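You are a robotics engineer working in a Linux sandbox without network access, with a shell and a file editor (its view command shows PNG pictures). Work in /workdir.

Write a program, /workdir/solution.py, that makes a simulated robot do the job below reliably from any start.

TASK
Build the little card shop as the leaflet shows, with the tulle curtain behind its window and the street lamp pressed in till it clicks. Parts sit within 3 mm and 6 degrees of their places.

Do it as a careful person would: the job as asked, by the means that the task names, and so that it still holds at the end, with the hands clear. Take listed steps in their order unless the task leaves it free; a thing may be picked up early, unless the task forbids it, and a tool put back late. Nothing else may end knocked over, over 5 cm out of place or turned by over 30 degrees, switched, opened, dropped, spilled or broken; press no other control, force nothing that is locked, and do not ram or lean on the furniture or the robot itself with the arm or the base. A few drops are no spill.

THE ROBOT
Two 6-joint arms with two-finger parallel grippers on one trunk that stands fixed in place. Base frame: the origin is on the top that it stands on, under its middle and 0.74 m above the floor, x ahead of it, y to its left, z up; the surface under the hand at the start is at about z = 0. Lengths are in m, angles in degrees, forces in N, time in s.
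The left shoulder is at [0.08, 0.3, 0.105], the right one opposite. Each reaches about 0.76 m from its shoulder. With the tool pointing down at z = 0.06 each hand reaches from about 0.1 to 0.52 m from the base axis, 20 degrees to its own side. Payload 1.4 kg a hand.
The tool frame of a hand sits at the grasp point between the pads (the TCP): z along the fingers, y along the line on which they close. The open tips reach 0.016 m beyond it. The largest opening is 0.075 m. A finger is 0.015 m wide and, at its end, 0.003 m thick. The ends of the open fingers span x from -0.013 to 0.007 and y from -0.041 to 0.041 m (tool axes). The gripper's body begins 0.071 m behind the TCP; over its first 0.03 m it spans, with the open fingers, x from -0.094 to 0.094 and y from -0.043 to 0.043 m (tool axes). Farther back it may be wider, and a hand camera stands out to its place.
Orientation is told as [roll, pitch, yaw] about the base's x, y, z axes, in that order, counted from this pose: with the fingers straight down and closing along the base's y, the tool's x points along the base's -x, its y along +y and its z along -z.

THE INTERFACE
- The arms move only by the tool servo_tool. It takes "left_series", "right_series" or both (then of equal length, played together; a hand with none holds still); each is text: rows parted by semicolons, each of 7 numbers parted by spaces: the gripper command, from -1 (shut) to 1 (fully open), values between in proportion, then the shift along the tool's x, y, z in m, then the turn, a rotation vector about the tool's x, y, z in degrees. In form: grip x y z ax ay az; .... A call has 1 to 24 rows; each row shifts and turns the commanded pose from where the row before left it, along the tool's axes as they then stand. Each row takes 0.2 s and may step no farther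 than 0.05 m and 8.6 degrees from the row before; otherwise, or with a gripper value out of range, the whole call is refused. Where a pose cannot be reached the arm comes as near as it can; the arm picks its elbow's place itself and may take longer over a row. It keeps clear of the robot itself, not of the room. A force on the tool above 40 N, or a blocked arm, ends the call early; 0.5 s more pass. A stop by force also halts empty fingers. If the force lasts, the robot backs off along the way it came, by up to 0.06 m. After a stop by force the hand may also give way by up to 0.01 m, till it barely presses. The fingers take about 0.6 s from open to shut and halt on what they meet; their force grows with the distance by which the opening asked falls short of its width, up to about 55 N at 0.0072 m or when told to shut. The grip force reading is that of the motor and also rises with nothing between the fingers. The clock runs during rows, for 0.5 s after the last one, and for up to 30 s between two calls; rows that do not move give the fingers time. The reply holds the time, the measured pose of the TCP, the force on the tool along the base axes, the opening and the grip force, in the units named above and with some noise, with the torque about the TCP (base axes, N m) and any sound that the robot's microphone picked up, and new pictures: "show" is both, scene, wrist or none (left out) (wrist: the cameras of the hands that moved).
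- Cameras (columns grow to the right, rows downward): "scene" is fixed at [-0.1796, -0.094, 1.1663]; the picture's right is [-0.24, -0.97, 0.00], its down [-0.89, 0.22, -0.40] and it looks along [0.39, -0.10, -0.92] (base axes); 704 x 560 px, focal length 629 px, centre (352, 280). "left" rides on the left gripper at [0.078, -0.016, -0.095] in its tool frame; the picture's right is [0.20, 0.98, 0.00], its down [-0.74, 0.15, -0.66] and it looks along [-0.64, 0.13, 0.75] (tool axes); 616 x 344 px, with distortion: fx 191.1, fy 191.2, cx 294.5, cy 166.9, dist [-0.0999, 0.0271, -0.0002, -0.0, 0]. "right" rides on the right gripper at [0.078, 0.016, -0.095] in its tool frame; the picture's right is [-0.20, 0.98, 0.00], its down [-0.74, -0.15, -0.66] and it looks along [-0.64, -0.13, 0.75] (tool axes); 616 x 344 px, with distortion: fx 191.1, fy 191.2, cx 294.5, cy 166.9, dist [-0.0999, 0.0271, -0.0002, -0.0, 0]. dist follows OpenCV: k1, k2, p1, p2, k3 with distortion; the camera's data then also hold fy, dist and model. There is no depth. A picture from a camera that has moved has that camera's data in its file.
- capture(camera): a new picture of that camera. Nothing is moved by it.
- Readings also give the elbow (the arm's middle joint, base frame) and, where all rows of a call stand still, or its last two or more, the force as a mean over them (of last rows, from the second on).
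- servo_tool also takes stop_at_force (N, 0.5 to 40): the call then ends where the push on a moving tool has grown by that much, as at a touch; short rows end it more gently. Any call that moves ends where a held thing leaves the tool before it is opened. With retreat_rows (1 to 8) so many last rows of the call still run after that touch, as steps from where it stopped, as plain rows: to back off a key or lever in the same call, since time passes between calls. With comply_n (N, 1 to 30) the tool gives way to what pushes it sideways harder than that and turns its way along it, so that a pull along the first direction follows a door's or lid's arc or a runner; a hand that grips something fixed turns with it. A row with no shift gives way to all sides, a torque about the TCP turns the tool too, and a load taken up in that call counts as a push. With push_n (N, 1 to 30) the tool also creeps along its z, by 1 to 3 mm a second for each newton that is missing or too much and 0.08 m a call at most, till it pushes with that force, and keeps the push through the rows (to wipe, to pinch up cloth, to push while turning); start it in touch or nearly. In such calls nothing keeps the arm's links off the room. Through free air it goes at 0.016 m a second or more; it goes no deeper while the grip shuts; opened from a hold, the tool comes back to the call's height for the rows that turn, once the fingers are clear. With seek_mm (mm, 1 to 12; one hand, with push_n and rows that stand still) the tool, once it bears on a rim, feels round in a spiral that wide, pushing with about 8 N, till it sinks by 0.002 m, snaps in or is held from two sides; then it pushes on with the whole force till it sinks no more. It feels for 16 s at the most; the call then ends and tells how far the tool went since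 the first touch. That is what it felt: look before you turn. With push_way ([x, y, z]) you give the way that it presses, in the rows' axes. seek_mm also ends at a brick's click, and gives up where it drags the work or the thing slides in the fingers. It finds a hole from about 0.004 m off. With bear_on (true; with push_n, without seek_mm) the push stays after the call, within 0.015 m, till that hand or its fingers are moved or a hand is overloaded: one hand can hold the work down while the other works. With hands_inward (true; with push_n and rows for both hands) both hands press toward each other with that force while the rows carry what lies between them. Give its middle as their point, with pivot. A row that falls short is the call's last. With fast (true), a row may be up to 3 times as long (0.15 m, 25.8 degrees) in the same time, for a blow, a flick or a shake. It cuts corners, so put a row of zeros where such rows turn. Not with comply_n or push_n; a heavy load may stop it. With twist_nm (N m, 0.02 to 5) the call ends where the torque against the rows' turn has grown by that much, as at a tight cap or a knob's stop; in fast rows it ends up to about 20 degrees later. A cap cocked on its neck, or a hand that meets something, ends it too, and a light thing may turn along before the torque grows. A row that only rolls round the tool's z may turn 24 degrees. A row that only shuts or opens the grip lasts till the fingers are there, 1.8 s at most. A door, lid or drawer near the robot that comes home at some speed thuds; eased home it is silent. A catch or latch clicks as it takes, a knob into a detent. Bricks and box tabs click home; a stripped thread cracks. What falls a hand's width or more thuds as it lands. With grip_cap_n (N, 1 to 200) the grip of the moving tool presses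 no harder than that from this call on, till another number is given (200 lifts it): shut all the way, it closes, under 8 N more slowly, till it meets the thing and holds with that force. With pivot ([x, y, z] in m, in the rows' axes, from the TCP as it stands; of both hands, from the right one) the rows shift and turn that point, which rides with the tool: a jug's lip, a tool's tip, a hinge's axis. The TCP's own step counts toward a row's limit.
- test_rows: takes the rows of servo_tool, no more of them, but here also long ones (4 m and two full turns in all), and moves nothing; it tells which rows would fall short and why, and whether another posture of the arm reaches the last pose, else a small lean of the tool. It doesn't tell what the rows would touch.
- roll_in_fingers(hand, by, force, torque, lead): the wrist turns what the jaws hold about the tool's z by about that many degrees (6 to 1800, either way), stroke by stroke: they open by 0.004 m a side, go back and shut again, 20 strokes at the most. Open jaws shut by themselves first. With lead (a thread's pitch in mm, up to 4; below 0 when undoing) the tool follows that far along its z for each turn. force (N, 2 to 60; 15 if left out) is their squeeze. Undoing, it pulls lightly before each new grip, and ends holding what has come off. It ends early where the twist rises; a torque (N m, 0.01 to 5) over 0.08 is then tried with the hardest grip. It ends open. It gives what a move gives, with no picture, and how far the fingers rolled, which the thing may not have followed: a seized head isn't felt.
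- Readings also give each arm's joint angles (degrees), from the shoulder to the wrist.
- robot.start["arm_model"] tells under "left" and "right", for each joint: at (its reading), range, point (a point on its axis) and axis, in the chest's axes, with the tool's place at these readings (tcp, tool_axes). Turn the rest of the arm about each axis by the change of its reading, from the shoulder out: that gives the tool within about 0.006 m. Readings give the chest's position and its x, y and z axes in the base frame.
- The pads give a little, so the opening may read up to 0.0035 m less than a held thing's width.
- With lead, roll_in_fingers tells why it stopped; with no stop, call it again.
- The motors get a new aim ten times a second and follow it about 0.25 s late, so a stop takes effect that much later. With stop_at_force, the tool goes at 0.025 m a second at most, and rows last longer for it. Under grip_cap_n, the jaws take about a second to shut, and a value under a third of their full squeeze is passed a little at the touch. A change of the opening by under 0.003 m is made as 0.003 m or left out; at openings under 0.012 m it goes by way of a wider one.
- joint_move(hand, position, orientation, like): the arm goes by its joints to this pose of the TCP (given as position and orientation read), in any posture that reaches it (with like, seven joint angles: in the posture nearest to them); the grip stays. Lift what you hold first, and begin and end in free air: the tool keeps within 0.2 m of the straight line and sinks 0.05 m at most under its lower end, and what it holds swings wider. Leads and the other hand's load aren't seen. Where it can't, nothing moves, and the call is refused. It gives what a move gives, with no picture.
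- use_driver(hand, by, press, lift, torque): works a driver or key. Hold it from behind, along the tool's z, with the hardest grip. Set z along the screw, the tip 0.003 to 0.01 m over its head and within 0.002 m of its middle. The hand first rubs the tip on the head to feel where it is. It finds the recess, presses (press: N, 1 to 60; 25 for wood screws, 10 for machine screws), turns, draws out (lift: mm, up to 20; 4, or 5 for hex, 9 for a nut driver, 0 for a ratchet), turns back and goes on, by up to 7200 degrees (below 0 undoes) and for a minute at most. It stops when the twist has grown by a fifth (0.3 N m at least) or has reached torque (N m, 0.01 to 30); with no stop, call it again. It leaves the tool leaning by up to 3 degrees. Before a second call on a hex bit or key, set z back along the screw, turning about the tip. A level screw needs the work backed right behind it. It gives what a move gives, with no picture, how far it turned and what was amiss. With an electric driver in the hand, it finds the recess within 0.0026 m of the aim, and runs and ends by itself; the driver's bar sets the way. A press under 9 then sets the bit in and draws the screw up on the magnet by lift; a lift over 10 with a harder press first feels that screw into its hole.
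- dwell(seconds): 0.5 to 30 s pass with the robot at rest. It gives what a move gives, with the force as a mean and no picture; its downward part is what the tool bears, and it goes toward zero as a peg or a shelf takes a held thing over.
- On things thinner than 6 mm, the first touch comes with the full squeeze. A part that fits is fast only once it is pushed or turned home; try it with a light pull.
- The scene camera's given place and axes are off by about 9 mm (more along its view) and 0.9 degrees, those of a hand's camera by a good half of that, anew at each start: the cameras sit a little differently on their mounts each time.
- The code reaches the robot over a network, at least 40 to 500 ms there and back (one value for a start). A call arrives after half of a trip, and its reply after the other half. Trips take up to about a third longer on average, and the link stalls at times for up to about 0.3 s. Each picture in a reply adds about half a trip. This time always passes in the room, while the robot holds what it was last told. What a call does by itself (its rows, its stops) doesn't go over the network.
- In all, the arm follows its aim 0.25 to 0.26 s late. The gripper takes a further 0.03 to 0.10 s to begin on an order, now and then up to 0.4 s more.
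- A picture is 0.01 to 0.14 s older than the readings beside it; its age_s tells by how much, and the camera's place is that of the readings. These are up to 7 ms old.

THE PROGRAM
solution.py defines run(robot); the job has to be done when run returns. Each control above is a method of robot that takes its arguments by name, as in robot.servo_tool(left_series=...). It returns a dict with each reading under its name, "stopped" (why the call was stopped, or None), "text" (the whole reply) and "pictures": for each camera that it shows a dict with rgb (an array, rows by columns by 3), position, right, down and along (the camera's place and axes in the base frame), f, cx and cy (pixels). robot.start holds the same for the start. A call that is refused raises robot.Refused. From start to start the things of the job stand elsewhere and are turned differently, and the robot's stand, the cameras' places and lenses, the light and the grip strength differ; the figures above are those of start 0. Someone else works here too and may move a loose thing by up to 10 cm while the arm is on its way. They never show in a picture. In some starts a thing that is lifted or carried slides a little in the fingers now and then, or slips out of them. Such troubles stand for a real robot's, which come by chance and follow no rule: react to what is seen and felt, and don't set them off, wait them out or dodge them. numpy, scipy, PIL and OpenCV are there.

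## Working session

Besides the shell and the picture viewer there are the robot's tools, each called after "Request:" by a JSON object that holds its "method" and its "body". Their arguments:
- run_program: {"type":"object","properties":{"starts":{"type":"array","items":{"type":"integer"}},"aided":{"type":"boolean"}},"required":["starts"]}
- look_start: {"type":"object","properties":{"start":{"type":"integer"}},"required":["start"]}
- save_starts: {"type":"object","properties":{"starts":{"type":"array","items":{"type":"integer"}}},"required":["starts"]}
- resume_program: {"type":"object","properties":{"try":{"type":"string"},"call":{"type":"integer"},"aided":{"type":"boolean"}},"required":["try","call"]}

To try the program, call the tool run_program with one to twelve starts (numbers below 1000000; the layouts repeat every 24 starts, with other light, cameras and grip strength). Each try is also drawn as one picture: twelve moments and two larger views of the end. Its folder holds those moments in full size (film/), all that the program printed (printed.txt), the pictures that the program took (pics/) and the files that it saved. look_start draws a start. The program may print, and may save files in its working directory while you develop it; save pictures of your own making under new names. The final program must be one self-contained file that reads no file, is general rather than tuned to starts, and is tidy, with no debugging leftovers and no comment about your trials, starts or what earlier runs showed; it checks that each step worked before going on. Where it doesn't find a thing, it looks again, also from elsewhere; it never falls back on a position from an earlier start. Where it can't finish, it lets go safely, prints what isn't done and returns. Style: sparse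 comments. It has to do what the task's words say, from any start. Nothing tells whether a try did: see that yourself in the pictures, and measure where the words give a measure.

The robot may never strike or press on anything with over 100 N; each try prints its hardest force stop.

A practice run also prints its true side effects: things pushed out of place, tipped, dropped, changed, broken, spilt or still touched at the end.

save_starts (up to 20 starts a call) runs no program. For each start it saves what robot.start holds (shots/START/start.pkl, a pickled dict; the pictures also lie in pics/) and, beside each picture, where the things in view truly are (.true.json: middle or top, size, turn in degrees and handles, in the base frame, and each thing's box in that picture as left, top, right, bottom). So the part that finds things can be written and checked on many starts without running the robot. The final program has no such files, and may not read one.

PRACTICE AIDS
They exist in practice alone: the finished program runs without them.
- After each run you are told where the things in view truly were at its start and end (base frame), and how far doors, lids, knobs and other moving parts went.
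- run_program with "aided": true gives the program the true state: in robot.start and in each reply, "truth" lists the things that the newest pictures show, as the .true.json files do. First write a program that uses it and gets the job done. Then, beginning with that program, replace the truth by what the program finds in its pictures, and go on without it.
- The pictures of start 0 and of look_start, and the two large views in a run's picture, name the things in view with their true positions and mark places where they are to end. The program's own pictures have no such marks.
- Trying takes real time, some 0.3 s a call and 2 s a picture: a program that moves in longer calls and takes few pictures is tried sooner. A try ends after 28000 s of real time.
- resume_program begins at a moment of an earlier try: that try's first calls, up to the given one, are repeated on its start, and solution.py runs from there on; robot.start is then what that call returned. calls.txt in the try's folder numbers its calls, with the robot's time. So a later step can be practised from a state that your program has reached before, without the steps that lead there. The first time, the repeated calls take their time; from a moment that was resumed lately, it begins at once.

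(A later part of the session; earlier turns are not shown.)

```bash
cd /workdir; cat src/a_geom.py src/b_shape.py src/c_parts.py
```

```text
"""Builds the little card shop with the right arm and its hand camera.

Lengths are in mm and angles in degrees; poses are 4x4 matrices.
"""
import contextlib
import functools
import itertools
import math
import re

import cv2
import numpy as np
from scipy.optimize import least_squares
from scipy.spatial import cKDTree
from scipy.spatial.transform import Rotation


# ---------------------------------------------------------------- poses

EYE = np.eye(4)


def shift(x=0., y=0., z=0.):
    x, y, z = np.broadcast_arrays(x, y, z)
    T = np.tile(np.eye(4), x.shape + (1, 1))
    T[..., :3, 3] = np.stack([x, y, z], -1)
    return T


def turn(axis, angle):
    a = np.radians(angle)
    i, j = {'x': (1, 2), 'y': (2, 0), 'z': (0, 1)}[axis]
    T = np.tile(np.eye(4), np.shape(a) + (1, 1))
    T[..., i, i] = T[..., j, j] = np.cos(a)
    T[..., j, i], T[..., i, j] = np.sin(a), -np.sin(a)
    return T


def frame(v):
    """Pose from a shift and a rotation vector."""
    v = np.asarray(v, float)
    T = shift(v[..., 0], v[..., 1], v[..., 2])
    R = Rotation.from_rotvec(v[..., 3:].reshape(-1, 3), degrees=True).as_matrix()
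    T[..., :3, :3] = R.reshape(v.shape[:-1] + (3, 3))
    return T


def vector(T):
    w = Rotation.from_matrix(T[..., :3, :3].reshape(-1, 3, 3)).as_rotvec(degrees=True)
    return np.concatenate([T[..., :3, 3], w.reshape(T.shape[:-2] + (3,))], -1)


def inv(T):
    U = T.copy()
    U[..., :3, :3] = np.swapaxes(T[..., :3, :3], -1, -2)
    U[..., :3, 3] = -(U[..., :3, :3] @ T[..., :3, 3:])[..., 0]
    return U


def apply(T, X):
    """Points (n, 3) under one pose or a stack of poses."""
    return np.asarray(X, float) @ np.swapaxes(T[..., :3, :3], -1, -2) + T[..., None, :3, 3]


def unit(v):
    return v / (np.linalg.norm(v, axis=-1, keepdims=True) + 1e-12)


def wrap(angle):
    return (angle + 180) % 360 - 180


def yaw_of(T):
    return np.degrees(np.arctan2(T[..., 1, 0], T[..., 0, 0]))


def tilt_of(T):
    return np.degrees(np.arccos(np.clip(T[..., 2, 2], -1, 1)))


def fallen(T):
    return tilt_of(T) > 25


def level(T, z):
    return shift(T[0, 3], T[1, 3], z) @ turn('z', yaw_of(T))


def grid(*axes):
    return np.stack(np.meshgrid(*axes, indexing='ij'), -1).reshape(-1, len(axes)).astype(float)


def span(reach, step):
    n = round(reach / step)
    return np.arange(-n, n + 1) * step


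# ---------------------------------------------------------------- the arm

DOWN = turn('y', 180)
BASE = np.array([60., -300., 0.])
WRIST_TO_TCP = shift(44, 0, 166.3)
LOWEST = np.array([-148, -88, 27, -88, 2, -118.])
HIGHEST = np.array([173, 118, 175, 88, 178, 118.])
MOUNT = np.array([[-.20277, -.73895, -.64252, 76.71], [.97923, -.15286, -.13323, 16.4],
                  [.00023, -.65619, .7546, -93.86], [0, 0, 0, 1]])
MOUNT = frame(vector(MOUNT))


def from_base(T):
    return np.linalg.norm(T[..., :2, 3] - BASE[:2], axis=-1)


class Kinematics:
    """The arm as its motors read it or, given a calibration, as it truly stands.

    A calibration holds six joint offsets, the camera's shift and turn on its mount,
    and the height and lean of the arm's stand.
    """

    def __init__(self, calibration=None):
        self.values = x = np.zeros(15) if calibration is None else calibration
        self.give = 0 if calibration is None else np.array([0, .35, 0, -.48, -.35, 0])
        self.mount = MOUNT @ frame(x[6:12])
        self.stand = shift(*BASE) @ shift(230) @ frame([0, 0, *x[12:], 0]) @ shift(-230)

    def error(self, q):
        lean = q - 90 * np.eye(6)[4]
        lean[..., 3] = q[..., 1:4].sum(-1) - 180
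        return self.values[:6] + self.give * np.sin(np.radians(lean))

    def links(self, q):
        """Frames of the shoulder, elbow, forearm end and TCP."""
        q = np.asarray(q, float)
        q = np.moveaxis(q + self.error(q), -1, 0)
        shoulder = self.stand @ turn('z', q[0]) @ shift(20, 0, 105) @ turn('y', q[1])
        elbow = shoulder @ shift(0, 0, 264) @ turn('y', q[2] - 90)
        forearm = elbow @ shift(245, 0, 60) @ turn('y', q[3] - 90)
        wrist = forearm @ shift(0, 0, -74) @ turn('x', 90 - q[4]) @ turn('z', -q[5]) @ DOWN
        return shoulder, elbow, forearm, wrist @ WRIST_TO_TCP

    def pose(self, q):
        return self.links(q)[-1]

    def joints(self, T):
        """Motor angles for poses of the TCP, NaN where out of reach."""
        W = inv(self.stand) @ T @ inv(WRIST_TO_TCP)
        x, y, z = np.moveaxis(W[..., :3, 3], -1, 0)
        swing = np.degrees(np.arctan2(y, x))
        M = turn('z', -swing) @ W @ DOWN
        pitch = np.arctan2(M[..., 0, 2], M[..., 2, 2])
        out, up = np.hypot(x, y) - 20 + 74 * np.sin(pitch), z - 105 + 74 * np.cos(pitch)
        a, b = 264, math.hypot(245, 60)
        cos = (out ** 2 + up ** 2 - a * a - b * b) / (2 * a * b)
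        bend = np.arccos(np.where(np.abs(cos) < 1.01, cos.clip(-1, 1), np.nan))
        q2 = np.degrees(np.arctan2(out, up) - np.arctan2(b * np.sin(bend), a + b * np.cos(bend)))
        q3 = np.degrees(bend + math.atan2(60, 245))
        q = np.stack([swing, q2, q3, np.degrees(pitch) + 180 - q2 - q3,
                      90 + np.degrees(np.arcsin(np.clip(M[..., 1, 2], -1, 1))),
                      -np.degrees(np.arctan2(M[..., 1, 0], M[..., 1, 1]))], -1)
        return q - self.error(q - self.values[:6])

    def room(self, q):
        """Degrees left to the nearest joint limit."""
        low = LOWEST + np.maximum(-self.values[:6] - 2, 0)
        high = HIGHEST - np.maximum(self.values[:6] - 2, 0)
        return np.nan_to_num(np.minimum(q - low, high - q).min(-1), nan=-99)

    def jacobian(self, q, point):
        """Motion, in its own axes, of a frame fixed to the tool, per degree of each joint."""
        return vector(inv(self.pose(q) @ point) @ self.pose(q + .01 * np.eye(6)) @ point).T / .01


MOTORS = Kinematics()


# ---------------------------------------------------------------- shapes

def box(x0, x1, y0, y1, z0, z1):
    return np.array([oblong(x0, x1, y0, y1, z) for z in (z0, z1)])


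def oblong(x0, x1, y0, y1, z):
    return np.array([(x0, y0, z), (x1, y0, z), (x1, y1, z), (x0, y1, z)], float)


def circle(r, z, x=0., y=0., sides=24):
    a = np.arange(sides) * 2 * np.pi / sides
    return np.stack([x + r * np.cos(a), y + r * np.sin(a), z + 0 * a], -1)


def lathe(*profile):
    return np.array([circle(r, z) for r, z in profile])


def upright(outline, y):
    return np.array([(x, y, z) for x, z in outline], float)


def panel(outline, thickness=3.):
    return np.array([upright(outline, y) for y in (thickness / 2, -thickness / 2)])


class Shape:
    """Solids lofted through convex rings, and marks (closed outlines) on their faces."""

    def __init__(self, lofts, marks=(), step=1.5):
        edges, self.pieces, self.lofts, self.marks = [], [], lofts, marks
        for rings in lofts:
            beside = np.roll(rings, -1, 1)
            sides = unit(np.cross(beside[1:] - rings[:-1], rings[1:] - beside[:-1]))
            axis = unit(np.cross(rings[0] - rings[0].mean(0), beside[0] - rings[0]).sum(0))
            cap = np.tile(axis, (1, rings.shape[1], 1))
            faces = np.concatenate([-cap, sides, cap])
            edges.append(np.concatenate([rings, beside, faces[:-1], faces[1:]], -1))
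            edges.append(np.concatenate([rings[:-1], rings[1:], np.roll(sides, 1, 1), sides], -1))
            for low, high, n in zip(rings, rings[1:], sides):
                if (high[0] - low[0]) @ axis > .01:
                    n, corners = np.vstack([n, -axis, axis]), np.vstack([low, high])
                    middle = corners.mean(0)
                    self.pieces.append((n, (corners @ n.T).max(0), middle,
                                        np.linalg.norm(corners - middle, axis=1).max()))
        for outline, normal in marks:
            n = np.tile(normal, (len(outline), 1))
            edges.append(np.hstack([outline, np.roll(outline, -1, 0), n, n]))
        marked = sum(len(outline) for outline, _ in marks)
        a, b, n1, n2 = np.split(np.vstack([e.reshape(-1, 12) for e in edges]), 4, 1)
        sharp = ((n1 * n2).sum(1) < .8) | (np.arange(len(a)) >= len(a) - marked)
        length = np.linalg.norm(b - a, axis=1)
        count = np.ceil(length / step).astype(int)
        k = np.repeat(np.arange(len(a)), count)
        t = np.concatenate([(np.arange(c) + .5) / max(c, 1) for c in count])
        self.points = a[k] + (b - a)[k] * t[:, None]
        self.along = (b - a)[k] / count[k, None]
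        self.normals, self.sharp = np.stack([n1[k], n2[k]]), sharp[k]
        self.corners = np.vstack([rings.reshape(-1, 3) for rings in lofts])
        self.low, self.high = self.corners.min(0), self.corners.max(0)
        solid = np.vstack([self.corners, self.points[k < len(a) - marked]])
        self.hull = solid[np.unique(np.round(solid / 4), axis=0, return_index=True)[1]]

    def depth(self, eye, X, grow):
        """How far along the sight lines from the eye to X the shape is met, as a share of them."""
        ray = X - eye
        length = np.linalg.norm(ray, axis=1)
        ray, met = ray / length[:, None], length.copy()
        for n, d, middle, radius in self.pieces:
            ahead = np.clip(ray @ (middle - eye), 0, length)
            k = np.flatnonzero(np.linalg.norm(eye + ray * ahead[:, None] - middle, axis=1)
                               < radius + 2 * abs(grow))
            rate = ray[k] @ n.T + 1e-12
            t = (d + grow - n @ eye) / rate
            enter = np.where(rate < 0, t, 0).max(1)
            met[k] = np.where(enter < np.minimum(np.where(rate > 0, t, 1e9).min(1), met[k]), enter, met[k])
        return met / length

    def hides(self, eye, X, grow):
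        return self.depth(eye, X, grow) < 1

    def distance(self, X, limit=30.):
        out = np.full(X.shape[:-1], limit)
        near = ((X > self.low - limit) & (X < self.high + limit)).all(-1)
        if near.any():
            X = X[near].T
            out[near] = np.min([(n @ X - d[:, None]).max(0) for n, d, _, _ in self.pieces], 0)
        return np.minimum(out, limit)


def joined(placed):
    """One shape from (shape, pose) pairs."""
    if len(placed) == 1:
        return placed[0][0]
    return Shape([apply(T, rings) for shape, T in placed for rings in shape.lofts],
                 [(apply(T, outline), T[:3, :3] @ n) for shape, T in placed for outline, n in shape.marks], step=3)


def separation(shape, poses, obstacles):
    """Least distance between a shape at each of the poses and the (shape, pose) obstacles."""
    out = np.full(len(poses), 30.)
    for other, T in obstacles:
        local = inv(T) @ poses
        corners = apply(local, shape.corners)
        k = ((corners.max(1) > other.low - 30) & (corners.min(1) < other.high + 30)).all(1)
        if k.any():
            out[k] = np.min([out[k], other.distance(apply(local[k], shape.hull)).min(1),
                             shape.distance(apply(inv(local[k]), other.hull)).min(1)], 0)
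    return out


# ---------------------------------------------------------------- the kit

FLOOR, POST_TOP, RAIL_TOP, RACK_FLOOR, RIDGE, LANTERN = 16., 101., 18., 6., 46., 63.
UP = (0, 0, 1)
POSTS = list(itertools.product((-72, 72), (-22, 62)))
SOCKETS = [oblong(-53.5, -14.5, 23.5, 44.5, FLOOR), oblong(-7.5, 59.5, -10, -6, FLOOR),
           oblong(-58.5, -17.5, -41, -37, FLOOR), circle(11.5, FLOOR, 26, 14),
           circle(10.5, FLOOR, 6, -58), circle(10.5, FLOOR, 46, -58), circle(9.5, FLOOR, -80, -60)]


def rectangle(x0, x1, z0, z1):
    return [(x0, z0), (x1, z0), (x1, z1), (x0, z1)]


def arch(radius, centre, x=0.):
    a = np.linspace(0, np.pi, 13)
    return [(x - radius, 0), (x + radius, 0), *zip(x + radius * np.cos(a), centre + radius * np.sin(a))]


def card(width, height, *openings):
    return Shape([panel(rectangle(-width / 2, width / 2, 0, height))],
                 [(upright(m, side * 1.5), (0, side, 0)) for m in openings for side in (1, -1)], step=2)


PLINTH = Shape([box(-100, 100, -80, 80, 0, FLOOR)]
               + [box(x - 7, x + 7, y - 7, y + 7, FLOOR, POST_TOP) for x, y in POSTS],
               [(outline, UP) for outline in SOCKETS], step=3)
RACK = Shape([box(-88, 88, -130, 130, 0, RACK_FLOOR)]
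             + [box(-80, 80, y - 8, y + 8, RACK_FLOOR, RAIL_TOP) for y in span(112, 56)], step=4)
REAR_WALL, SIDE_WALL, SIGN = card(137, 84), card(77, 84), card(56, 36)
FRONT_WALL = card(137, 84, arch(16, 45, -38), rectangle(-4, 56, 14, 68))
CURTAIN = card(66, 78, rectangle(-28, 28, 14, 69))
GATE = Shape([panel(arch(20, 48))])
CARDS = CURTAIN, GATE, SIGN
COUNTER = Shape([box(-19, 19, -10, 10, 0, 34)])
CHIMNEY = Shape([box(-9, 9, -9, 9, 0, 34)])
DRESS_FORM = Shape([lathe((11, 0), (11, 7), (2.5, 10), (2.5, 19.5), (13, 19.5), (11.3, 30), (7.2, 42),
                          (9.7, 54), (9.5, 60.6), (2.5, 64), (2.5, 70))])
LAMP = Shape([lathe((9, 0), (9, 12), (3.8, 16.7), (3.8, 55.3), (6.6, 55.3), (7.4, 68.3), (8.7, 68.3), (.3, 76))])
POT = Shape([lathe((10, 0), (10, 14), (11.7, 18), (11.7, 23), (9.7, 28))])
ROOF = Shape([np.array([oblong(-85, 85, -55, 55, 0), oblong(-85, 85, -55, 55, 6),
                        oblong(-56, 56, -18, 18, 30)]), box(-52, 52, -15, 15, 30, RIDGE)],
             [(oblong(-44.5, 12.5, -2, 2, RIDGE), UP), (oblong(25.5, 44.5, -9.5, 9.5, RIDGE), UP)], step=2)

# What the hand keeps out of: the leaflets, the scene camera's pole and the arm's own foot.
ROOM = Shape([np.array([oblong(480, 700, -1000, 500, 0), oblong(640, 700, -1000, 500, 280)]),
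              box(-60, 55, -55, 55, 0, 500)], step=20)
ARM_FOOT = Shape([lathe((42, 0), (42, 150)) + BASE, box(-40, 40, -102, 102, 0, 8) + BASE], step=8)
CAMERA = Shape([box(-10, 100, -5, 38, -140, -85)], step=8)


@functools.cache
def hand_shape(gap):
    """The fingers at an opening and the gripper's body, in the tool's frame."""
    sections = [(-70, -92, 23), (-60, -84, 23), (-48, -68, 23), (-25, -41, 12.5), (-11, -26, 7.5), (15, -7, 3)]
    fingers = [np.array([oblong(back, 6, *sorted([side * gap / 2, side * (gap / 2 + thick)]), z)
                         for z, back, thick in sections]) for side in (1, -1)]
    return Shape(fingers + [box(-96, 6, -44, 44, -101, -69), box(-80, -10, -35, 35, -200, -101)], step=3)


# Shade, redness and blueness (logarithms, against the bare table), then the spread of each.
RED, BRICK = (-1.2, 1, .25, .5, .3, .2), (-1.05, .42, -.25, .3, .15, .25)
SLATE, BLACK = (-.85, .1, .1, .2, .07, .07), (-1.45, .08, .03, .45, .12, .15)
IRON, GLOW = (-1.6, -.03, 0, .5, .1, .15), (-.15, .02, -.35, .3, .08, .15)
CLAY, ROSE = (-1.05, .5, -.45, .3, .15, .35), (-1.05, .4, .26, .6, .22, .13)
GREY, PALE = (-.5, -.01, .19, .35, .05, .05), (0, -.05, .16, .2, .05, .05)
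PINK, GREEN = (-.47, .2, .11, .2, .12, .07), (-.43, -.1, -.03, .2, .12, .07)
WOOD, HOLE = (-.35, .15, -.2, .25, .07, .13), (-1.7, .1, .2, .6, .17, .1)


def dots(colour, xs, ys, zs):
    return [(point, colour) for point in grid(xs, ys, zs)]


PAINT = {
    PLINTH: dots(PALE, [-40, -15, 26, 75], [-68], [FLOOR]),
    RACK: dots(WOOD, [-80, 80], [-84, -28, 28, 84], [RACK_FLOOR]),
    REAR_WALL: dots(PINK, [-55, -20, 20, 55], [0], [54]),
    SIDE_WALL: dots(GREEN, [-20, 20], [0], [54]),
    COUNTER: dots(RED, [-15, 0, 15], [0], [10, 32]),
    CHIMNEY: dots(BRICK, [0], [0], [6, 16]) + dots(SLATE, [0], [0], [33]),
    DRESS_FORM: dots(BLACK, [0], [0], [4, 25, 42, 56]),
    LAMP: dots(IRON, [0], [0], [6, 25, 42]) + dots(GLOW, [0], [0], [61]),
    POT: dots(CLAY, [0], [0], [4, 14]) + dots(ROSE, [0], [0], [28]),
    ROOF: (dots(GREY, [-45, -30, 0, 18], [-9, 9], [RIDGE]) + dots(HOLE, [35], [0], [RIDGE])
           + dots(PALE, [-70, 0, 70], [-40, 40], [15])),
}


# For parts that may fall over: how they come to lie, and at what heights they are gripped then.
ON_END, ON_FACE, ON_HEAD = turn('y', 90), turn('x', 90), turn('y', 180)
FALLEN = {COUNTER: ([ON_END, ON_FACE, ON_HEAD], [22, 26, 17, 12]), CHIMNEY: ([ON_END, ON_HEAD], [22, 26, 17, 12]),
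          POT: ([turn('y', 85)], [20, 17]), DRESS_FORM: ([turn('y', 95)], [56]), LAMP: ([ON_END], [66])}


def attitudes(shape):
    """The ways in which a shape rests with its middle over the origin, upright first."""
    out = [EYE]
    for R in FALLEN.get(shape, [[]])[0]:
        corners = apply(R, shape.corners)
        out.append(shift(*-(corners.min(0) + corners.max(0))[:2] / 2, -corners[:, 2].min()) @ R)
    return out


class Thing:
    """Something that rests on the table, on another thing or in the hand; turns: its symmetry."""

    def __init__(self, name, shape, turns=1):
        self.name, self.shape, self.turns, self.round = name, shape, turns, turns > 4
        self.base, self.local, self.dropped = None, None, False

    @property
    def pose(self):
        return self.local if self.base is None else self.base.pose @ self.local

    @property
    def middle(self):
        return apply(self.pose, [(self.shape.low + self.shape.high) / 2])[0]

    def put(self, pose, base=None):
        self.base, self.local = base, pose if base is None else inv(base.pose) @ pose


class Site:
    """A place for a part: where it enters its host (None: the table), and how far it goes in."""

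    def __init__(self, host, mouth, depth, attitude=EYE):
        self.host, self.mouth, self.depth, self.attitude = host, mouth, depth, attitude
        self.local = shift(*mouth) @ shift(z=-depth) @ attitude

    @property
    def pose(self):
        return self.local if self.host is None else self.host.pose @ self.local

    def turned(self, angle):
        return Site(self.host, self.mouth, self.depth, self.attitude @ turn('z', angle))


class Part(Thing):
    """A piece of the kit; holds: the (x, z) at which it may be gripped, best first."""

    def __init__(self, name, shape, turns, home, holds, slot=None):
        super().__init__(name, shape, turns)
        self.home, self.holds, self.slot = home, np.array(holds), slot
        self.seated, self.settings, self.failures = False, 0, []

    @property
    def depth(self):
        """How deep it sits in what carries it."""
        return next((site.depth for site in (self.home, self.slot) if site and site.host is self.base), 0)


def kit(plinth, rack):
    """The parts in the leaflet's order."""
    def floor(x, y):
        return Site(plinth, (x, y, FLOOR), 8)

    def grooves(x, y, yaw=0):
        return Site(plinth, (x, y, POST_TOP), POST_TOP - FLOOR, turn('z', yaw))

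    def slot(x, y):
        return Site(rack, (x, y, RAIL_TOP), RAIL_TOP - RACK_FLOOR)
    roof = Part('roof', ROOF, 1, Site(plinth, (0, 20, POST_TOP), 6), grid([0, 15, -15], [47]))
    side = grid([0, 10, -10], [70, 77])
    front = [(-17, 76), (0, 80), (-17, 67), (-17, 58), (-32, 76), (20, 80)]
    return [
        Part('counter', COUNTER, 2, floor(-34, 34), grid([0, 7], [31, 36])),
        Part('dress form', DRESS_FORM, 24, floor(26, 14), [(0, 54), (0, 63)]),
        Part('curtain', CURTAIN, 2, floor(26, -8), grid([18, -18], [77]), slot(40, -112)),
        Part('rear wall', REAR_WALL, 2, grooves(0, 62), grid([0, 20, -20], [66, 76, 56]), slot(0, 112)),
        Part('left wall', SIDE_WALL, 2, grooves(-72, 20, 90), side, slot(-40, 0)),
        Part('right wall', SIDE_WALL, 2, grooves(72, 20, 90), side, slot(40, -56)),
        Part('gate', GATE, 2, floor(-38, -39), [(0, 60)], slot(-50, -112)),
        Part('front wall', FRONT_WALL, 1, grooves(0, -22), front, slot(0, 56)),
        Part('left pot', POT, 24, floor(6, -58), [(0, 27)]),
        Part('right pot', POT, 24, floor(46, -58), [(0, 27)]),
        Part('lamp', LAMP, 24, floor(-80, -60), [(0, 23), (0, LANTERN)]),
        roof,
        Part('chimney', CHIMNEY, 4, Site(roof, (35, 0, RIDGE), 8), grid([0], [28, 33])),
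        Part('sign', SIGN, 2, Site(roof, (-16, 0, RIDGE), 8), grid([0, 10, -10], [31, 34]), slot(-45, -56)),
    ]
```

```bash
cd /workdir; cat src/g_arm.py src/h_plan.py
```

```text
# ---------------------------------------------------------------- motion

LAG = np.array([.2, .45, .42, .27, .4, .33])
PARKED = np.array([0, 10, 70, 80, 90, 0.])
MOST_SAG = np.array([.6, 2, 3, 1.5, .6, .6])
STIFFNESS = np.array([80, 80, 80, 40, 10, 10.])
SIDESTEPS = np.vstack([(0, 0)] + [circle(r, 0, sides=10)[:, :2] for r in (7, 15, 25, 36)])


class Trouble(Exception):
    """A step did not go as it should."""


class NoWay(Trouble):
    """A motion could not be planned."""


class Astray(Trouble):
    def __init__(self, thing):
        super().__init__(f'the {thing.name} is not where it was')
        self.thing = thing


def servo_rows(path, opening):
    poses = MOTORS.pose(path)
    return ['%.4f %.6f %.6f %.6f %.4f %.4f %.4f' % (min(opening / 37.5 - 1, 1), *v[:3] / 1000, *v[3:])
            for v in vector(inv(poses[:-1]) @ poses[1:])]


class Arm:
    """The right arm; q is what its motors read and aim what they were last told."""

    def __init__(self, robot):
        self.robot, self.model, self.clicked = robot, Kinematics(USUAL), False
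        self.note(robot.start)
        self.aim, self.opening = self.q, self.gap
        self.sag, self.in_step = np.array([0, .45, -.5, .2, 0, 0]), False

    def note(self, reply):
        roll, pitch, yaw = reply['right_orientation']
        self.q = MOTORS.joints(shift(*np.asarray(reply['right_position']) * 1000) @ turn('z', yaw)
                               @ turn('y', pitch) @ turn('x', roll) @ DOWN)
        self.gap, self.reply = max(reply['right_finger_gap'] * 1000, 0), reply
        self.clicked |= any(word in reply.get('text', '') for word in ('snap', 'click'))

    @property
    def pose(self):
        return self.model.pose(self.q)

    def send(self, path, **options):
        """Plays joint angles as rows, with more rows between those far apart; tells whether all were reached."""
        aims, reached = [self.aim], True
        for q in np.reshape(path, (-1, 6)):
            step = vector(inv(MOTORS.pose(aims[-1])) @ MOTORS.pose(q))
            size = max(np.linalg.norm(step[:3]) / 32, np.linalg.norm(step[3:]) / 7,
                       np.abs(q - aims[-1]).max() / 8)
            aims.extend(np.linspace(aims[-1], q, int(size) + 2)[1:])
        rows = servo_rows(aims, self.opening)
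        for i in range(0, len(rows), 24):
            self.note(self.robot.servo_tool(right_series=';'.join(rows[i:i + 24]), **options))
            if self.reply['stopped']:
                self.aim, self.in_step = self.q, False
                raise Trouble(self.reply['stopped'])
            reached &= 'out of reach' not in self.reply['text']
        self.aim, self.in_step = (aims[-1], self.in_step) if reached else (self.q - self.sag, False)
        return reached

    def go(self, path, free=True, **options):
        """Follows a path, allowing for each joint's sag and friction; in free air it learns the sag."""
        path = np.reshape(path, (-1, 6))
        steps = np.diff(np.vstack([self.q, path]), axis=0)
        if self.send(path - self.sag + LAG * np.clip(steps / .12, -1, 1), **options) and free:
            self.learn(self.q - path[-1], .6 * (np.abs(steps[-1]) > .4))
        if free and np.linalg.norm(self.pose[:3, 3] - self.model.pose(path[-1])[:3, 3]) > 18:
            self.in_step = False
            raise Trouble('the hand did not get where it was sent')

    def falls_short(self, path, opening):
        """Asks the robot whether it can follow a path, on which its own body may be in the way."""
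        path = np.vstack([np.linspace(self.aim, path[0], 9)[:-1], np.subtract(path[-17:], self.sag)])
        text = self.robot.test_rows(right_series=';'.join(servo_rows(path, opening)))['text']
        return any(int(row) > 7 for row in re.findall(r'\d+', text.split('(')[0]))

    def learn(self, error, gain):
        """Adds to the sag, but not what a nearly straight elbow makes of a tiny error in reach."""
        straight = np.clip((60 - self.q[2]) / 20, 0, 1)
        error = error - straight * error[2] * np.array([0, -.5, 1, -.5, 0, 0])
        self.sag = np.clip(self.sag + gain * error, -MOST_SAG, MOST_SAG)

    def nudge(self, step):
        """Moves some joints by a little, each with a run-up, while friction holds the others."""
        q, moved = self.q + step, step != 0
        rest = np.where(moved, q - self.sag, self.aim)
        self.send(rest + moved * (LAG * np.c_[[-1, -1, 1, 1, 0]] - np.c_[[.5, .5, 0, 0, 0]]))
        self.learn(self.q - q, .4 * moved)

    def ease(self):
        """Takes the strain off the joints."""
        self.send(self.q - self.sag)

    def dip(self, angle):
        """Turns the shoulder alone, which lowers or raises the hand along a known arc."""
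        aim = np.tile(self.aim, (3, 1))
        aim[:, 1] = self.q[1] - self.sag[1] + np.sign(angle) * LAG[1] + angle * np.array([.4, .8, 1])
        self.send(aim)

    def press(self, point, force):
        """Bears straight down with a force at a frame fixed to the tool."""
        down = -(self.pose @ point)[2, :3]
        turns = np.degrees(np.degrees(force * down @ self.model.jacobian(self.q, point)[:3] / 1000) / STIFFNESS)
        self.send(np.linspace(self.aim, self.q - self.sag + turns + LAG * np.clip(turns, -1, 1), 4)[1:])

    def set_aim(self):
        """Ties the servo's aim to a known pose; for free air only."""
        self.aim, T = self.q, MOTORS.pose(self.q)
        angles = Rotation.from_matrix((T @ DOWN)[:3, :3]).as_euler('xyz', degrees=True)
        self.note(self.robot.joint_move(hand='right', position=(T[:3, 3] / 1000).tolist(),
                                        orientation=angles.tolist(),
                                        like=self.reply['right_joint angles']))
        self.in_step = True

    def fingers(self, opening):
        self.opening = opening
        self.send(self.aim, grip_cap_n=200)

    def slacken(self):
        """Holds on with hardly any force."""
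        self.send([self.aim] * 4, grip_cap_n=1)

    def look(self):
        return View(self.robot.capture(camera='right')['pictures']['right'], self.gap, self.model)


def within_reach(model, hands, pivots, most):
    """Leans poses outward about the pivots by as little as the joints allow.

    Gives the joint angles (NaN where no lean will do) and the lean.
    """
    angles = np.arange(0, most + .1, .4)
    wrist = (hands @ inv(WRIST_TO_TCP))[..., :3, 3] - BASE
    hinge = shift(*np.moveaxis(pivots, -1, 0)) @ turn('z', np.degrees(np.arctan2(wrist[..., 1], wrist[..., 0])))
    q = model.joints(hinge[..., None, :, :] @ turn('y', -angles) @ (inv(hinge) @ hands)[..., None, :, :])
    ok = model.room(q) > 1
    first = ok.argmax(-1)
    q = np.take_along_axis(q, first[..., None, None], -2)[..., 0, :]
    return np.where(ok.any(-1)[..., None], q, np.nan), angles[first]


def straight(a, b, step=8.):
    """Poses from a (left out) to b."""
    v = vector(inv(a) @ b)
    n = int(max(np.linalg.norm(v[:3]) / step, np.linalg.norm(v[3:]) / step * 2)) + 1
    return a @ frame(np.linspace(0, 1, n + 1)[1:, None] * v)


class Space:
    """Knows what stands in the way of the hand and its load."""

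    def __init__(self, model, obstacles, gap, load=None):
        self.model, self.obstacles = model, obstacles + [(ROOM, np.eye(4))]
        self.bodies = [(hand_shape(round(gap)), np.eye(4)), (CAMERA, np.eye(4))] + ([load] if load else [])
        self.corners = np.vstack([apply(T, shape.corners) for shape, T in self.bodies])

    def height(self, hands):
        return apply(hands, self.corners)[..., 2].min(-1)

    def from_foot(self, hands):
        return np.min([separation(shape, hands @ T, [(ARM_FOOT, EYE)]) for shape, T in self.bodies], 0)

    def clearance(self, q):
        shoulder, elbow, forearm, hands = self.model.links(np.reshape(q, (-1, 6)))
        out = [separation(shape, hands @ T, self.obstacles) for shape, T in self.bodies] + [self.from_foot(hands) + 8]
        bones = np.concatenate([apply(shoulder, grid([0], [0], range(100, 265, 40))),
                                apply(elbow, grid(range(0, 245, 40), [0], [50])),
                                forearm[:, None, :3, 3]], 1)
        out += [shape.distance(apply(inv(T), bones), 65).min(1) - 35 for shape, T in self.obstacles]
        return np.min(out, 0)

    def column(self, q, ceiling):
        """Joint angles that lift the hand from q till all of it is over the ceiling.

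        It steps aside where the joints or the arm's foot do not let it go straight up.
        """
        path, T = [q], self.model.pose(q)
        foot = self.corners[apply(T, self.corners)[:, 2].argmin()]
        while self.height(T) < ceiling:
            ways = shift(*SIDESTEPS.T, min(15, ceiling + 1 - self.height(T))) @ T
            q, lean = within_reach(self.model, ways, apply(ways, [foot])[:, 0], 10)
            k = np.flatnonzero(np.isfinite(q).all(1))
            if not len(k) or len(path) > 20:
                raise NoWay('no way up for the hand')
            if k[0] or lean[0] > 3 or self.from_foot(ways[:1])[0] < 30:
                cost = ((SIDESTEPS[k] ** 2).sum(1) / 200 + lean[k] / 3 - self.from_foot(self.model.pose(q[k])) / 6
                        + 20 * np.exp(-self.clearance(q[k]) / 2.5))
                k = k[cost.argsort()]
            path.append(q[k[0]])
            T = self.model.pose(path[-1])

    def route(self, a, b, ceiling):
        """Joint angles from a to b, with the forearm raised so as to pass over everything."""
        need = min(self.clearance([a, b]).min(), 25) - 1
        floor = min(self.height(self.model.pose([a, b])).min(), ceiling) - 1
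        direct = np.linspace(a, b, int(np.abs(b - a).max() / 6) + 2)
        bow = (np.sin(np.linspace(0, np.pi, len(direct)))[:, None] ** .6).round(6)
        paths = [direct - bow * [0, shoulder, elbow - shoulder * .7, 0, 0, 0]
                 for elbow, shoulder in sorted(grid(range(0, 41, 4), range(0, 31, 10)).tolist(), key=sum)]
        high = [np.r_[q[0], PARKED[1:5], q[5]] for q in (a, b)]
        paths.append(np.vstack([np.linspace(*leg, 12) for leg in zip([a] + high, high + [b])]))
        for q in paths:
            if (self.model.room(q[1:]).min() > min(self.model.room(a), 0)
                    and self.height(self.model.pose(q)).min() > floor and self.clearance(q).min() > need):
                return q[1:]
        raise NoWay('no free way for the arm')


# ---------------------------------------------------------------- choosing a grasp

def grasps(part, lying):
    """Poses of the TCP in a part's frame, the side and tilt of each, and how poor a hold each is."""
    step = 15 if part.round else 90 if part.shape in (COUNTER, CHIMNEY) else 180
    holds = grid([0], FALLEN[part.shape][1]) if lying else part.holds
    side, tilt, k = grid(range(0, 360, step), span(175 if lying else 55, 5), range(len(holds))).T
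    x, z = holds[k.astype(int)].T
    cost = np.hypot(x - x[0], z - z[0]) / 25 + (0 if lying else (tilt / 25) ** 2)
    if part.shape is LAMP and not lying:
        cost += (z < LANTERN) * (tilt / 10) ** 2
    return shift(x, 0, z) @ turn('z', side) @ turn('y', tilt) @ DOWN @ shift(z=-11 * lying), side, tilt, cost


def width(part, grasp):
    """The part's breadth between the fingers."""
    corners = part.shape.corners
    return 2 * apply(inv(grasp), corners[corners[:, 2] > min(grasp[2, 3] - 14, corners[:, 2].max() - 1)])[:, 1].max()


def site_cost(model, obstacles, part, site, poses, rise, play):
    """How awkward each grasp is for a part at a site, with the fingers open by play."""
    sites, hands = shift(z=[0, rise]) @ site, site @ poses
    q, lean = within_reach(model, sites[:, None] @ poses, sites[:, None, :3, 3], 4)
    cost = 2 * np.exp(-model.room(q).min(0).clip(0) / 3) + 2 * lean[0] + lean[1] + (hands[:, 2, 1] / .25) ** 2
    cost[np.isnan(q).any((0, 2)) | (hands[:, 2, 2] > -.5) | (np.abs(hands[:, 2, 1]) > .4)] = np.inf
    gaps = np.round([width(part, G) + play for G in poses])
    for gap in np.unique(gaps):
        k, space = (gaps == gap) & np.isfinite(cost), Space(model, obstacles, gap)
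        if k.any():
            clear = np.minimum(space.clearance(q[0, k]), space.height(hands[k]))
            cost[k] += np.where(clear > 1, 6 * np.exp(-clear.clip(0) / 2.5), np.inf)
            cost[k] += (30 - space.from_foot(hands[k])) / 4
    return cost


def rank_grasps(model, obstacles, part, start, depth, site):
    """(cost, grasp, site) for the ways to carry a part from start, where it sits that deep, to a site; best first."""
    poses, side, tilt, cost = grasps(part, bool(fallen(start)))
    for grasp in part.failures:
        cost += 4 * (np.linalg.norm(vector(inv(grasp) @ poses), axis=1) < 12)
    take = cost + site_cost(model, obstacles, part, start, poses, depth + 6, 20)
    if np.isinf(take).all():
        return []
    if part.shape is LAMP and site.depth:
        # Held by its lantern it swings; held by its foot it goes in only part of the way.
        leave = site_cost(model, obstacles, part, shift(z=6) @ site.pose, poses, 6, 11) + 9 * (poses[:, 2, 3] == LANTERN)
    else:
        leave = site_cost(model, obstacles, part, site.pose, poses, site.depth + 4, 11)
    i, j = np.flatnonzero(np.isfinite(take)), np.flatnonzero(np.isfinite(leave))
    i, j = (index[k] for index, k in zip((i, j), np.nonzero(tilt[i, None] == tilt[j])))
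    spin = side[j] - side[i]
    same = (spin * part.turns % 360 == 0) & (np.abs(turn('z', spin) @ poses[i] - poses[j]).max((1, 2)) < .1)
    i, j, spin = i[same], j[same], spin[same]
    best = np.argsort(take[i] + leave[j])
    best = best[np.sort(np.unique(i[best], return_index=True)[1])][:200]
    return [(take[i[k]] + leave[j[k]], poses[i[k]], site.turned(spin[k])) for k in best]
```

```bash
cd /workdir; cat src/i_bench.py
```

```text
# ---------------------------------------------------------------- the work place

def spread_out(q, count):
    """Of many joint angles, a few that differ as much as can be."""
    chosen = [0]
    for _ in range(count - 1):
        apart = np.linalg.norm((q[:, None] - q[chosen]) * [1.5, 1, 1, 1, 1, .5], axis=2)
        chosen.append(apart.min(1).argmax())
    return list(q[chosen])


class Bench:
    """Keeps track of where things are, and moves the hand about between them."""

    def __init__(self, robot):
        self.arm, self.random = Arm(robot), np.random.default_rng(1)
        self.plinth, self.rack = Thing('plinth', PLINTH), Thing('rack', RACK)
        self.parts, self.load, self.margin = kit(self.plinth, self.rack), None, 45
        for part in self.parts:
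            if part.slot:
                part.base, part.local = self.rack, part.slot.local

    def family(self, thing):
        """A thing and all that it carries, each with its pose in the thing's frame."""
        members = {thing: EYE}
        for part in self.parts:
            if part.base is thing:
                members.update({member: part.local @ T for member, T in self.family(part).items()})
        return members

    def obstacles(self, *others):
        roots = [t for t in [self.plinth, self.rack] + self.parts if t.base is None and t.local is not None]
        return [(thing.shape, root.pose @ T) for root in roots for thing, T in self.family(root).items()
                if thing not in others]

    def space(self):
        load = self.load and (self.load.shape, self.load.local)
        return Space(self.arm.model, self.obstacles(), max(self.arm.gap, self.arm.opening), load)

    def ceiling(self):
        tops = [apply(T, shape.corners)[:, 2].max() for shape, T in self.obstacles()]
        return max([POST_TOP] + tops) + self.margin + 6 * bool(self.load)

    def rise(self):
        path = self.space().column(self.arm.q, self.ceiling())
        if len(path) > 1:
            self.arm.go(path[1:])
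        if not self.arm.in_step:
            self.arm.set_aim()

    def travel(self, q):
        self.rise()
        self.arm.go(self.space().route(self.arm.q, q, self.ceiling()))

    def joints(self, hand, pivot):
        q, _ = within_reach(self.arm.model, hand, pivot, 12)
        if np.isnan(q).any():
            raise NoWay('out of reach')
        return q

    def way_down(self, hand, pivot):
        """Joint angles from over the ceiling down to a pose of the hand."""
        return self.space().column(self.joints(hand, pivot), self.ceiling())[::-1]

    def viewpoints(self, target, near, far, count=20000):
        """Joint angles, over the ceiling, from which the camera has a point well in view."""
        model, space, draw = self.arm.model, self.space(), lambda a, b: self.random.uniform(a, b, count)
        lean, wide = (20, 1.2) if self.load else (40, .7)
        cameras = turn('z', draw(-180, 180)) @ turn('x', draw(-lean, lean)) @ turn('y', draw(-lean, lean)) @ DOWN @ MOUNT
        sight = unit(np.c_[draw(-wide, wide), draw(-.5, -.2), np.ones(count)])
        sight *= draw(near, far)[:, None]
        rays = (cameras[:, :3, :3] @ sight[..., None])[..., 0]
        cameras[:, :3, 3] = target - rays
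        hands = cameras @ inv(model.mount)
        k = (unit(rays)[:, 2] < -.6) & (from_base(hands) > 150) & (from_base(hands @ inv(WRIST_TO_TCP)) > 115)
        if self.load:
            mount = inv(self.load.local) @ model.mount
            k &= ~self.load.shape.hides(mount[:3, 3], apply(mount, sight), 25)
        for shape, T in self.obstacles():
            spot = apply(inv(T), [target])
            if shape.distance(spot)[0] > 1:
                k[k] = ~shape.hides(spot[0], apply(inv(T), cameras[k, :3, 3]), 0)
        q = model.joints(hands[k])
        q = q[(model.room(q) > 3) & (q[:, 0] < 50) & (q[:, 2] > 30)][:2000]
        q = q[space.height(model.pose(q)) > self.ceiling() + 8][:400]
        return q[space.clearance(q) > 25] if len(q) else q

    def tour(self, stops):
        """Takes a picture at each of the joint angles, the nearest first."""
        views = []
        while stops:
            with contextlib.suppress(NoWay):
                self.travel(stops.pop(np.abs(stops - self.arm.q).max(1).argmin()))
            views.append(self.arm.look())
        return views

    def watch(self, targets, near, far):
        """Takes a picture of each of the points, from a place that is not far to go to."""
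        views = []
        for target in targets:
            q = self.viewpoints(target, near, far)
            if len(q):
                views += self.tour([q[np.abs(q - self.arm.q).max(1).argsort()[len(q) // 20]]])
        return views

    def circle_round(self, target, count, near=170, far=300):
        """Takes pictures of a point from different sides."""
        for extra in (0, 100, 200):
            q = self.viewpoints(target, near, far + extra)
            if len(q) > 20:
                return self.tour(spread_out(q[np.abs(q - self.arm.q).max(1).argsort()], count))
        raise Trouble('no place to look from')

    def sweep(self):
        """Pictures of the whole work place."""
        rounds = [(r, a) for r, way in ((440, 1), (190, -1)) for a in [25, -8, -40, -72, -105][::way]]
        return self.watch([apply(shift(*BASE) @ turn('z', a), [(r, 0, 0)])[0] for r, a in rounds], 280, 340)

    def screens(self, view, *others):
        held = [(self.load.shape, view.hand @ self.load.local)] if self.load and self.load not in others else []
        return [view.fingers, (ARM_FOOT, EYE)] + held + self.obstacles(*others)

    def sights(self, views, *others):
        return [(view, EYE, self.screens(view, *others)) for view in views]

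    def floors(self, views):
        """Those of the pictures in which the plinth's floor can be read."""
        for view in views:
            view.board = read_floor(view, [view.fingers])
        return [view for view in views if view.board]

    def calibrate(self, floors):
        """Looks at the plinth from all round and fits the arm to that; gives the pictures."""
        for _ in range(4):
            self.plinth.put(level(floors[-1].camera @ floors[-1].board[0], 0))
            views = self.circle_round(apply(self.plinth.pose, [(0, 25, FLOOR)])[0], 9)
            fresh = self.floors(views)
            for used in (floors + fresh, fresh) if len(fresh) > 5 else ():
                model, errors = calibrate(self.arm.model, used)
                if errors.max() < 4:
                    self.arm.model, self.margin = model, 14
                    used[-1].place(model)
                    self.plinth.put(level(used[-1].camera @ used[-1].board[0], 0))
                    return views
            floors = fresh or floors
        raise Trouble('the arm could not be calibrated')

    def survey(self):
        self.arm.opening, views, floors = 10, [], []
        for _ in range(3):
            if not floors:
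                views = self.sweep()
                floors = self.floors(views)
        if not floors:
            raise Trouble('the plinth is nowhere to be seen')
        views += self.calibrate(floors)
        for view in views:
            view.place(self.arm.model)
        loose = [self.rack] + [part for part in self.parts if not part.slot]
        for thing in sorted(loose, key=lambda thing: -thing.shape.high[0]):
            self.search(thing, views)
        for thing in loose:
            if thing.local is None or not self.confirm(thing):
                self.find(thing)

    def assembly(self, thing):
        """The shape and the coloured points of a thing with all that it carries."""
        family = self.family(thing)
        return (joined([(member.shape, T) for member, T in family.items()]),
                [(apply(T, [point])[0], colour) for member, T in family.items()
                 for point, colour in PAINT.get(member.shape, [])])

    def match(self, thing, T, views, reach, swing):
        """Fits a thing's outline near T; gives the pose and the support."""
        shape, sights = self.assembly(thing)[0], self.sights(views, *self.family(thing))
        sights.sort(key=lambda s: -len(s[0].outline(shape, T, s[2])[0]) / np.sum((s[0].camera - T)[:3, 3] ** 2))
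        middle = apply(T, [(thing.shape.low + thing.shape.high) / 2])[0]
        radius = np.abs(apply(T, shape.corners) - middle)[:, :2].max()
        swing = 0 if thing.round and not fallen(T) else swing
        ranges = span(reach, 1.5), span(reach, 1.5), 0, 0, 0, span(swing, min(100 / radius, 7.5))
        if thing.dropped:
            return fit(shape, T, sights[:6], ranges, (9, 9, 1.5, 3, 3, swing + .1), 1., inv(T) @ shift(*middle))
        play = 1 if thing.base is None else 4
        return fit(shape, level(T, T[2, 3]), sights[:6], ranges, (9, 9, .3 * play, .1 * play, .1 * play, swing + .1), 1.)

    def room_on_table(self, z, limit, *others):
        """For each cell of the table, how far the nearest thing is at a height."""
        taken = self.obstacles(*others) + [(ROOM, EYE), (ARM_FOOT, EYE)]
        return np.min([shape.distance(apply(inv(T), TABLE + [0, 0, z]), limit) for shape, T in taken], 0)

    def search(self, thing, views, near=None):
        """Looks for a thing by its colours and outline; tells whether it seems to be there.

        A dropped thing may lie in any way, on the table or on something flat.
        """
        (shape, paint), family, found = self.assembly(thing), self.family(thing), [(0, None, 0)]
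        small = shape.high[0] < 25
        for floor in (0, RACK_FLOOR, FLOOR) if thing.dropped else (0,):
            allowed = self.room_on_table(floor + 4, 10, *family) > 3
            if floor:
                allowed &= self.room_on_table(floor - 2, 10, *family) < 0
            if near is not None:
                allowed &= np.linalg.norm(TABLE[..., :2] - near[:2], axis=2) < 200
            for A in attitudes(thing.shape)[:None if thing.dropped else 1] if paint and allowed.any() else ():
                A, circuit = shift(z=floor) @ A, 360 if fallen(A) else 1 if thing.round else 360 / thing.turns
                peaks = colour_peaks([(apply(A, [point])[0], colour) for point, colour in paint], views,
                                     np.arange(0, circuit, 15 if small else 4), allowed, 3)
                found += [(colour, *self.match(thing, T @ A, views, 7.5, 45 if small else 6))
                          for colour, T in peaks if colour > .2]
        colour, T, support = max(found, key=lambda f: f[0] * f[2])
        self.found = colour, support
        if colour * support > .15:
            thing.put(T)
        return colour * support > .15

    def locate(self, thing, views, reach, swing):
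        """Renews a thing's pose from pictures; tells whether it is there."""
        T, support = self.match(thing, thing.pose, views, reach, swing)
        self.support = support
        if support > .33:
            thing.put(T, thing.base)
        return support > .33

    def confirm(self, thing):
        """Looks closely at where a thing seems to be; tells whether it is there."""
        views = self.circle_round(thing.middle + [0, 0, 12], 4 if thing is self.rack or thing.dropped else 2, 150, 260)
        if thing.shape is ROOF:
            thing.put(max((self.match(thing, thing.pose @ turn('z', a), views, 3, 2) for a in (0, 180)),
                          key=lambda f: f[1])[0])
        return self.locate(thing, views, 6, 4) and (thing is not self.plinth or self.track_plinth(views[-1]))

    def find(self, thing):
        """Looks for a thing round where it last was, and then everywhere."""
        for n, near in enumerate([thing.local[:3, 3]] * 2 * (thing.local is not None) + [None] * 2):
            thing.dropped |= n > 0 and thing.shape in FALLEN
            views = self.sweep() if near is None else self.circle_round(near + [0, 0, 20], 4, 260, 360)
            if thing is self.plinth and any(self.read_plinth(view) for view in views[::-1]):
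                return
            if self.search(thing, views, near) and self.confirm(thing):
                return
        raise Trouble(f'the {thing.name} is nowhere to be seen')

    def read_plinth(self, view):
        """Renews the plinth's pose from its floor, where that shows."""
        view.board = read_floor(view, self.screens(view, self.plinth), self.plinth.pose)
        if view.board:
            T, cov = view.camera @ view.board[0], view.board[1]
            off = vector(inv(T) @ level(T, 0))[2:5]
            self.plinth.put(T @ frame(cov[:, 2:5] @ np.linalg.solve(cov[2:5, 2:5] + np.diag([.5, .15, .15]) ** 2, off)))
        return bool(view.board)

    def track_plinth(self, view):
        """Renews the plinth's pose from a picture; tells whether it was seen."""
        if self.read_plinth(view):
            return True
        T, support = align(PLINTH, self.plinth.pose, self.sights([view], self.plinth),
                           level(self.plinth.pose, 0), (1, 1, .2, .05, .05, .4))
        view.dbg = support
        if support > .4:
            self.plinth.put(T)
        return support > .4

    def track(self, host, view):
        """Renews the pose of what a part goes into."""
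        if not (self.track_plinth(view) if host is self.plinth else host is None or self.locate(host, [view], 1.5, 0)):
            raise Astray(host.base or host)

    def examine(self, part):
        """Looks at a part that has been set in; gives its pose as seen, or None if it does not show there.

        A card may lean in its slot, stand anywhere along the rack's, or hang by one corner in its own.
        """
        racked, views = part.base is self.rack, []
        lean = 12 * (racked or part.shape in CARDS)
        tries = [(span(15 if racked else 1.5, 1.5), span(1.5, 1.5), 0, span(lean, 1), 0, 0)]
        if lean and not racked:
            tries.append((span(12, 1.5), 0, (2, 4, 6), span(12, 3), (-9, -7, -5, -3, 3, 5, 7, 9), 0))
        top = apply(part.pose, [(0, 0, part.shape.high[2] + 2)])[0]
        if np.linalg.norm((self.arm.pose[:3, 3] - top)[:2]) < 60:
            views.append(self.arm.look())
        for count in (2 if lean or not views else 0, 4):
            views += self.circle_round(top, count, 150, 240) if count else []
            host = self.rack if racked else self.plinth
            if count == 4 and not self.confirm(host):
                raise Astray(host)
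            fits = [fit(part.shape, part.pose, self.sights(views, part), ranges, spread, 1., shift(z=4))
                    for ranges, spread in zip(tries, [(1 + 8 * racked, 1, .5, lean / 2 + .7, .7, 1), (8, 1, 4, 6, 6, 1)])]
            T, support = fits[-1] if fits[-1][1] > fits[0][1] + .08 else fits[0]
            self.seen = support, vector(inv(part.pose) @ T), [f[1] for f in fits]
            if support > .43 and tilt_of(T) < 2.5:
                break
        return T if support > .38 else None
```

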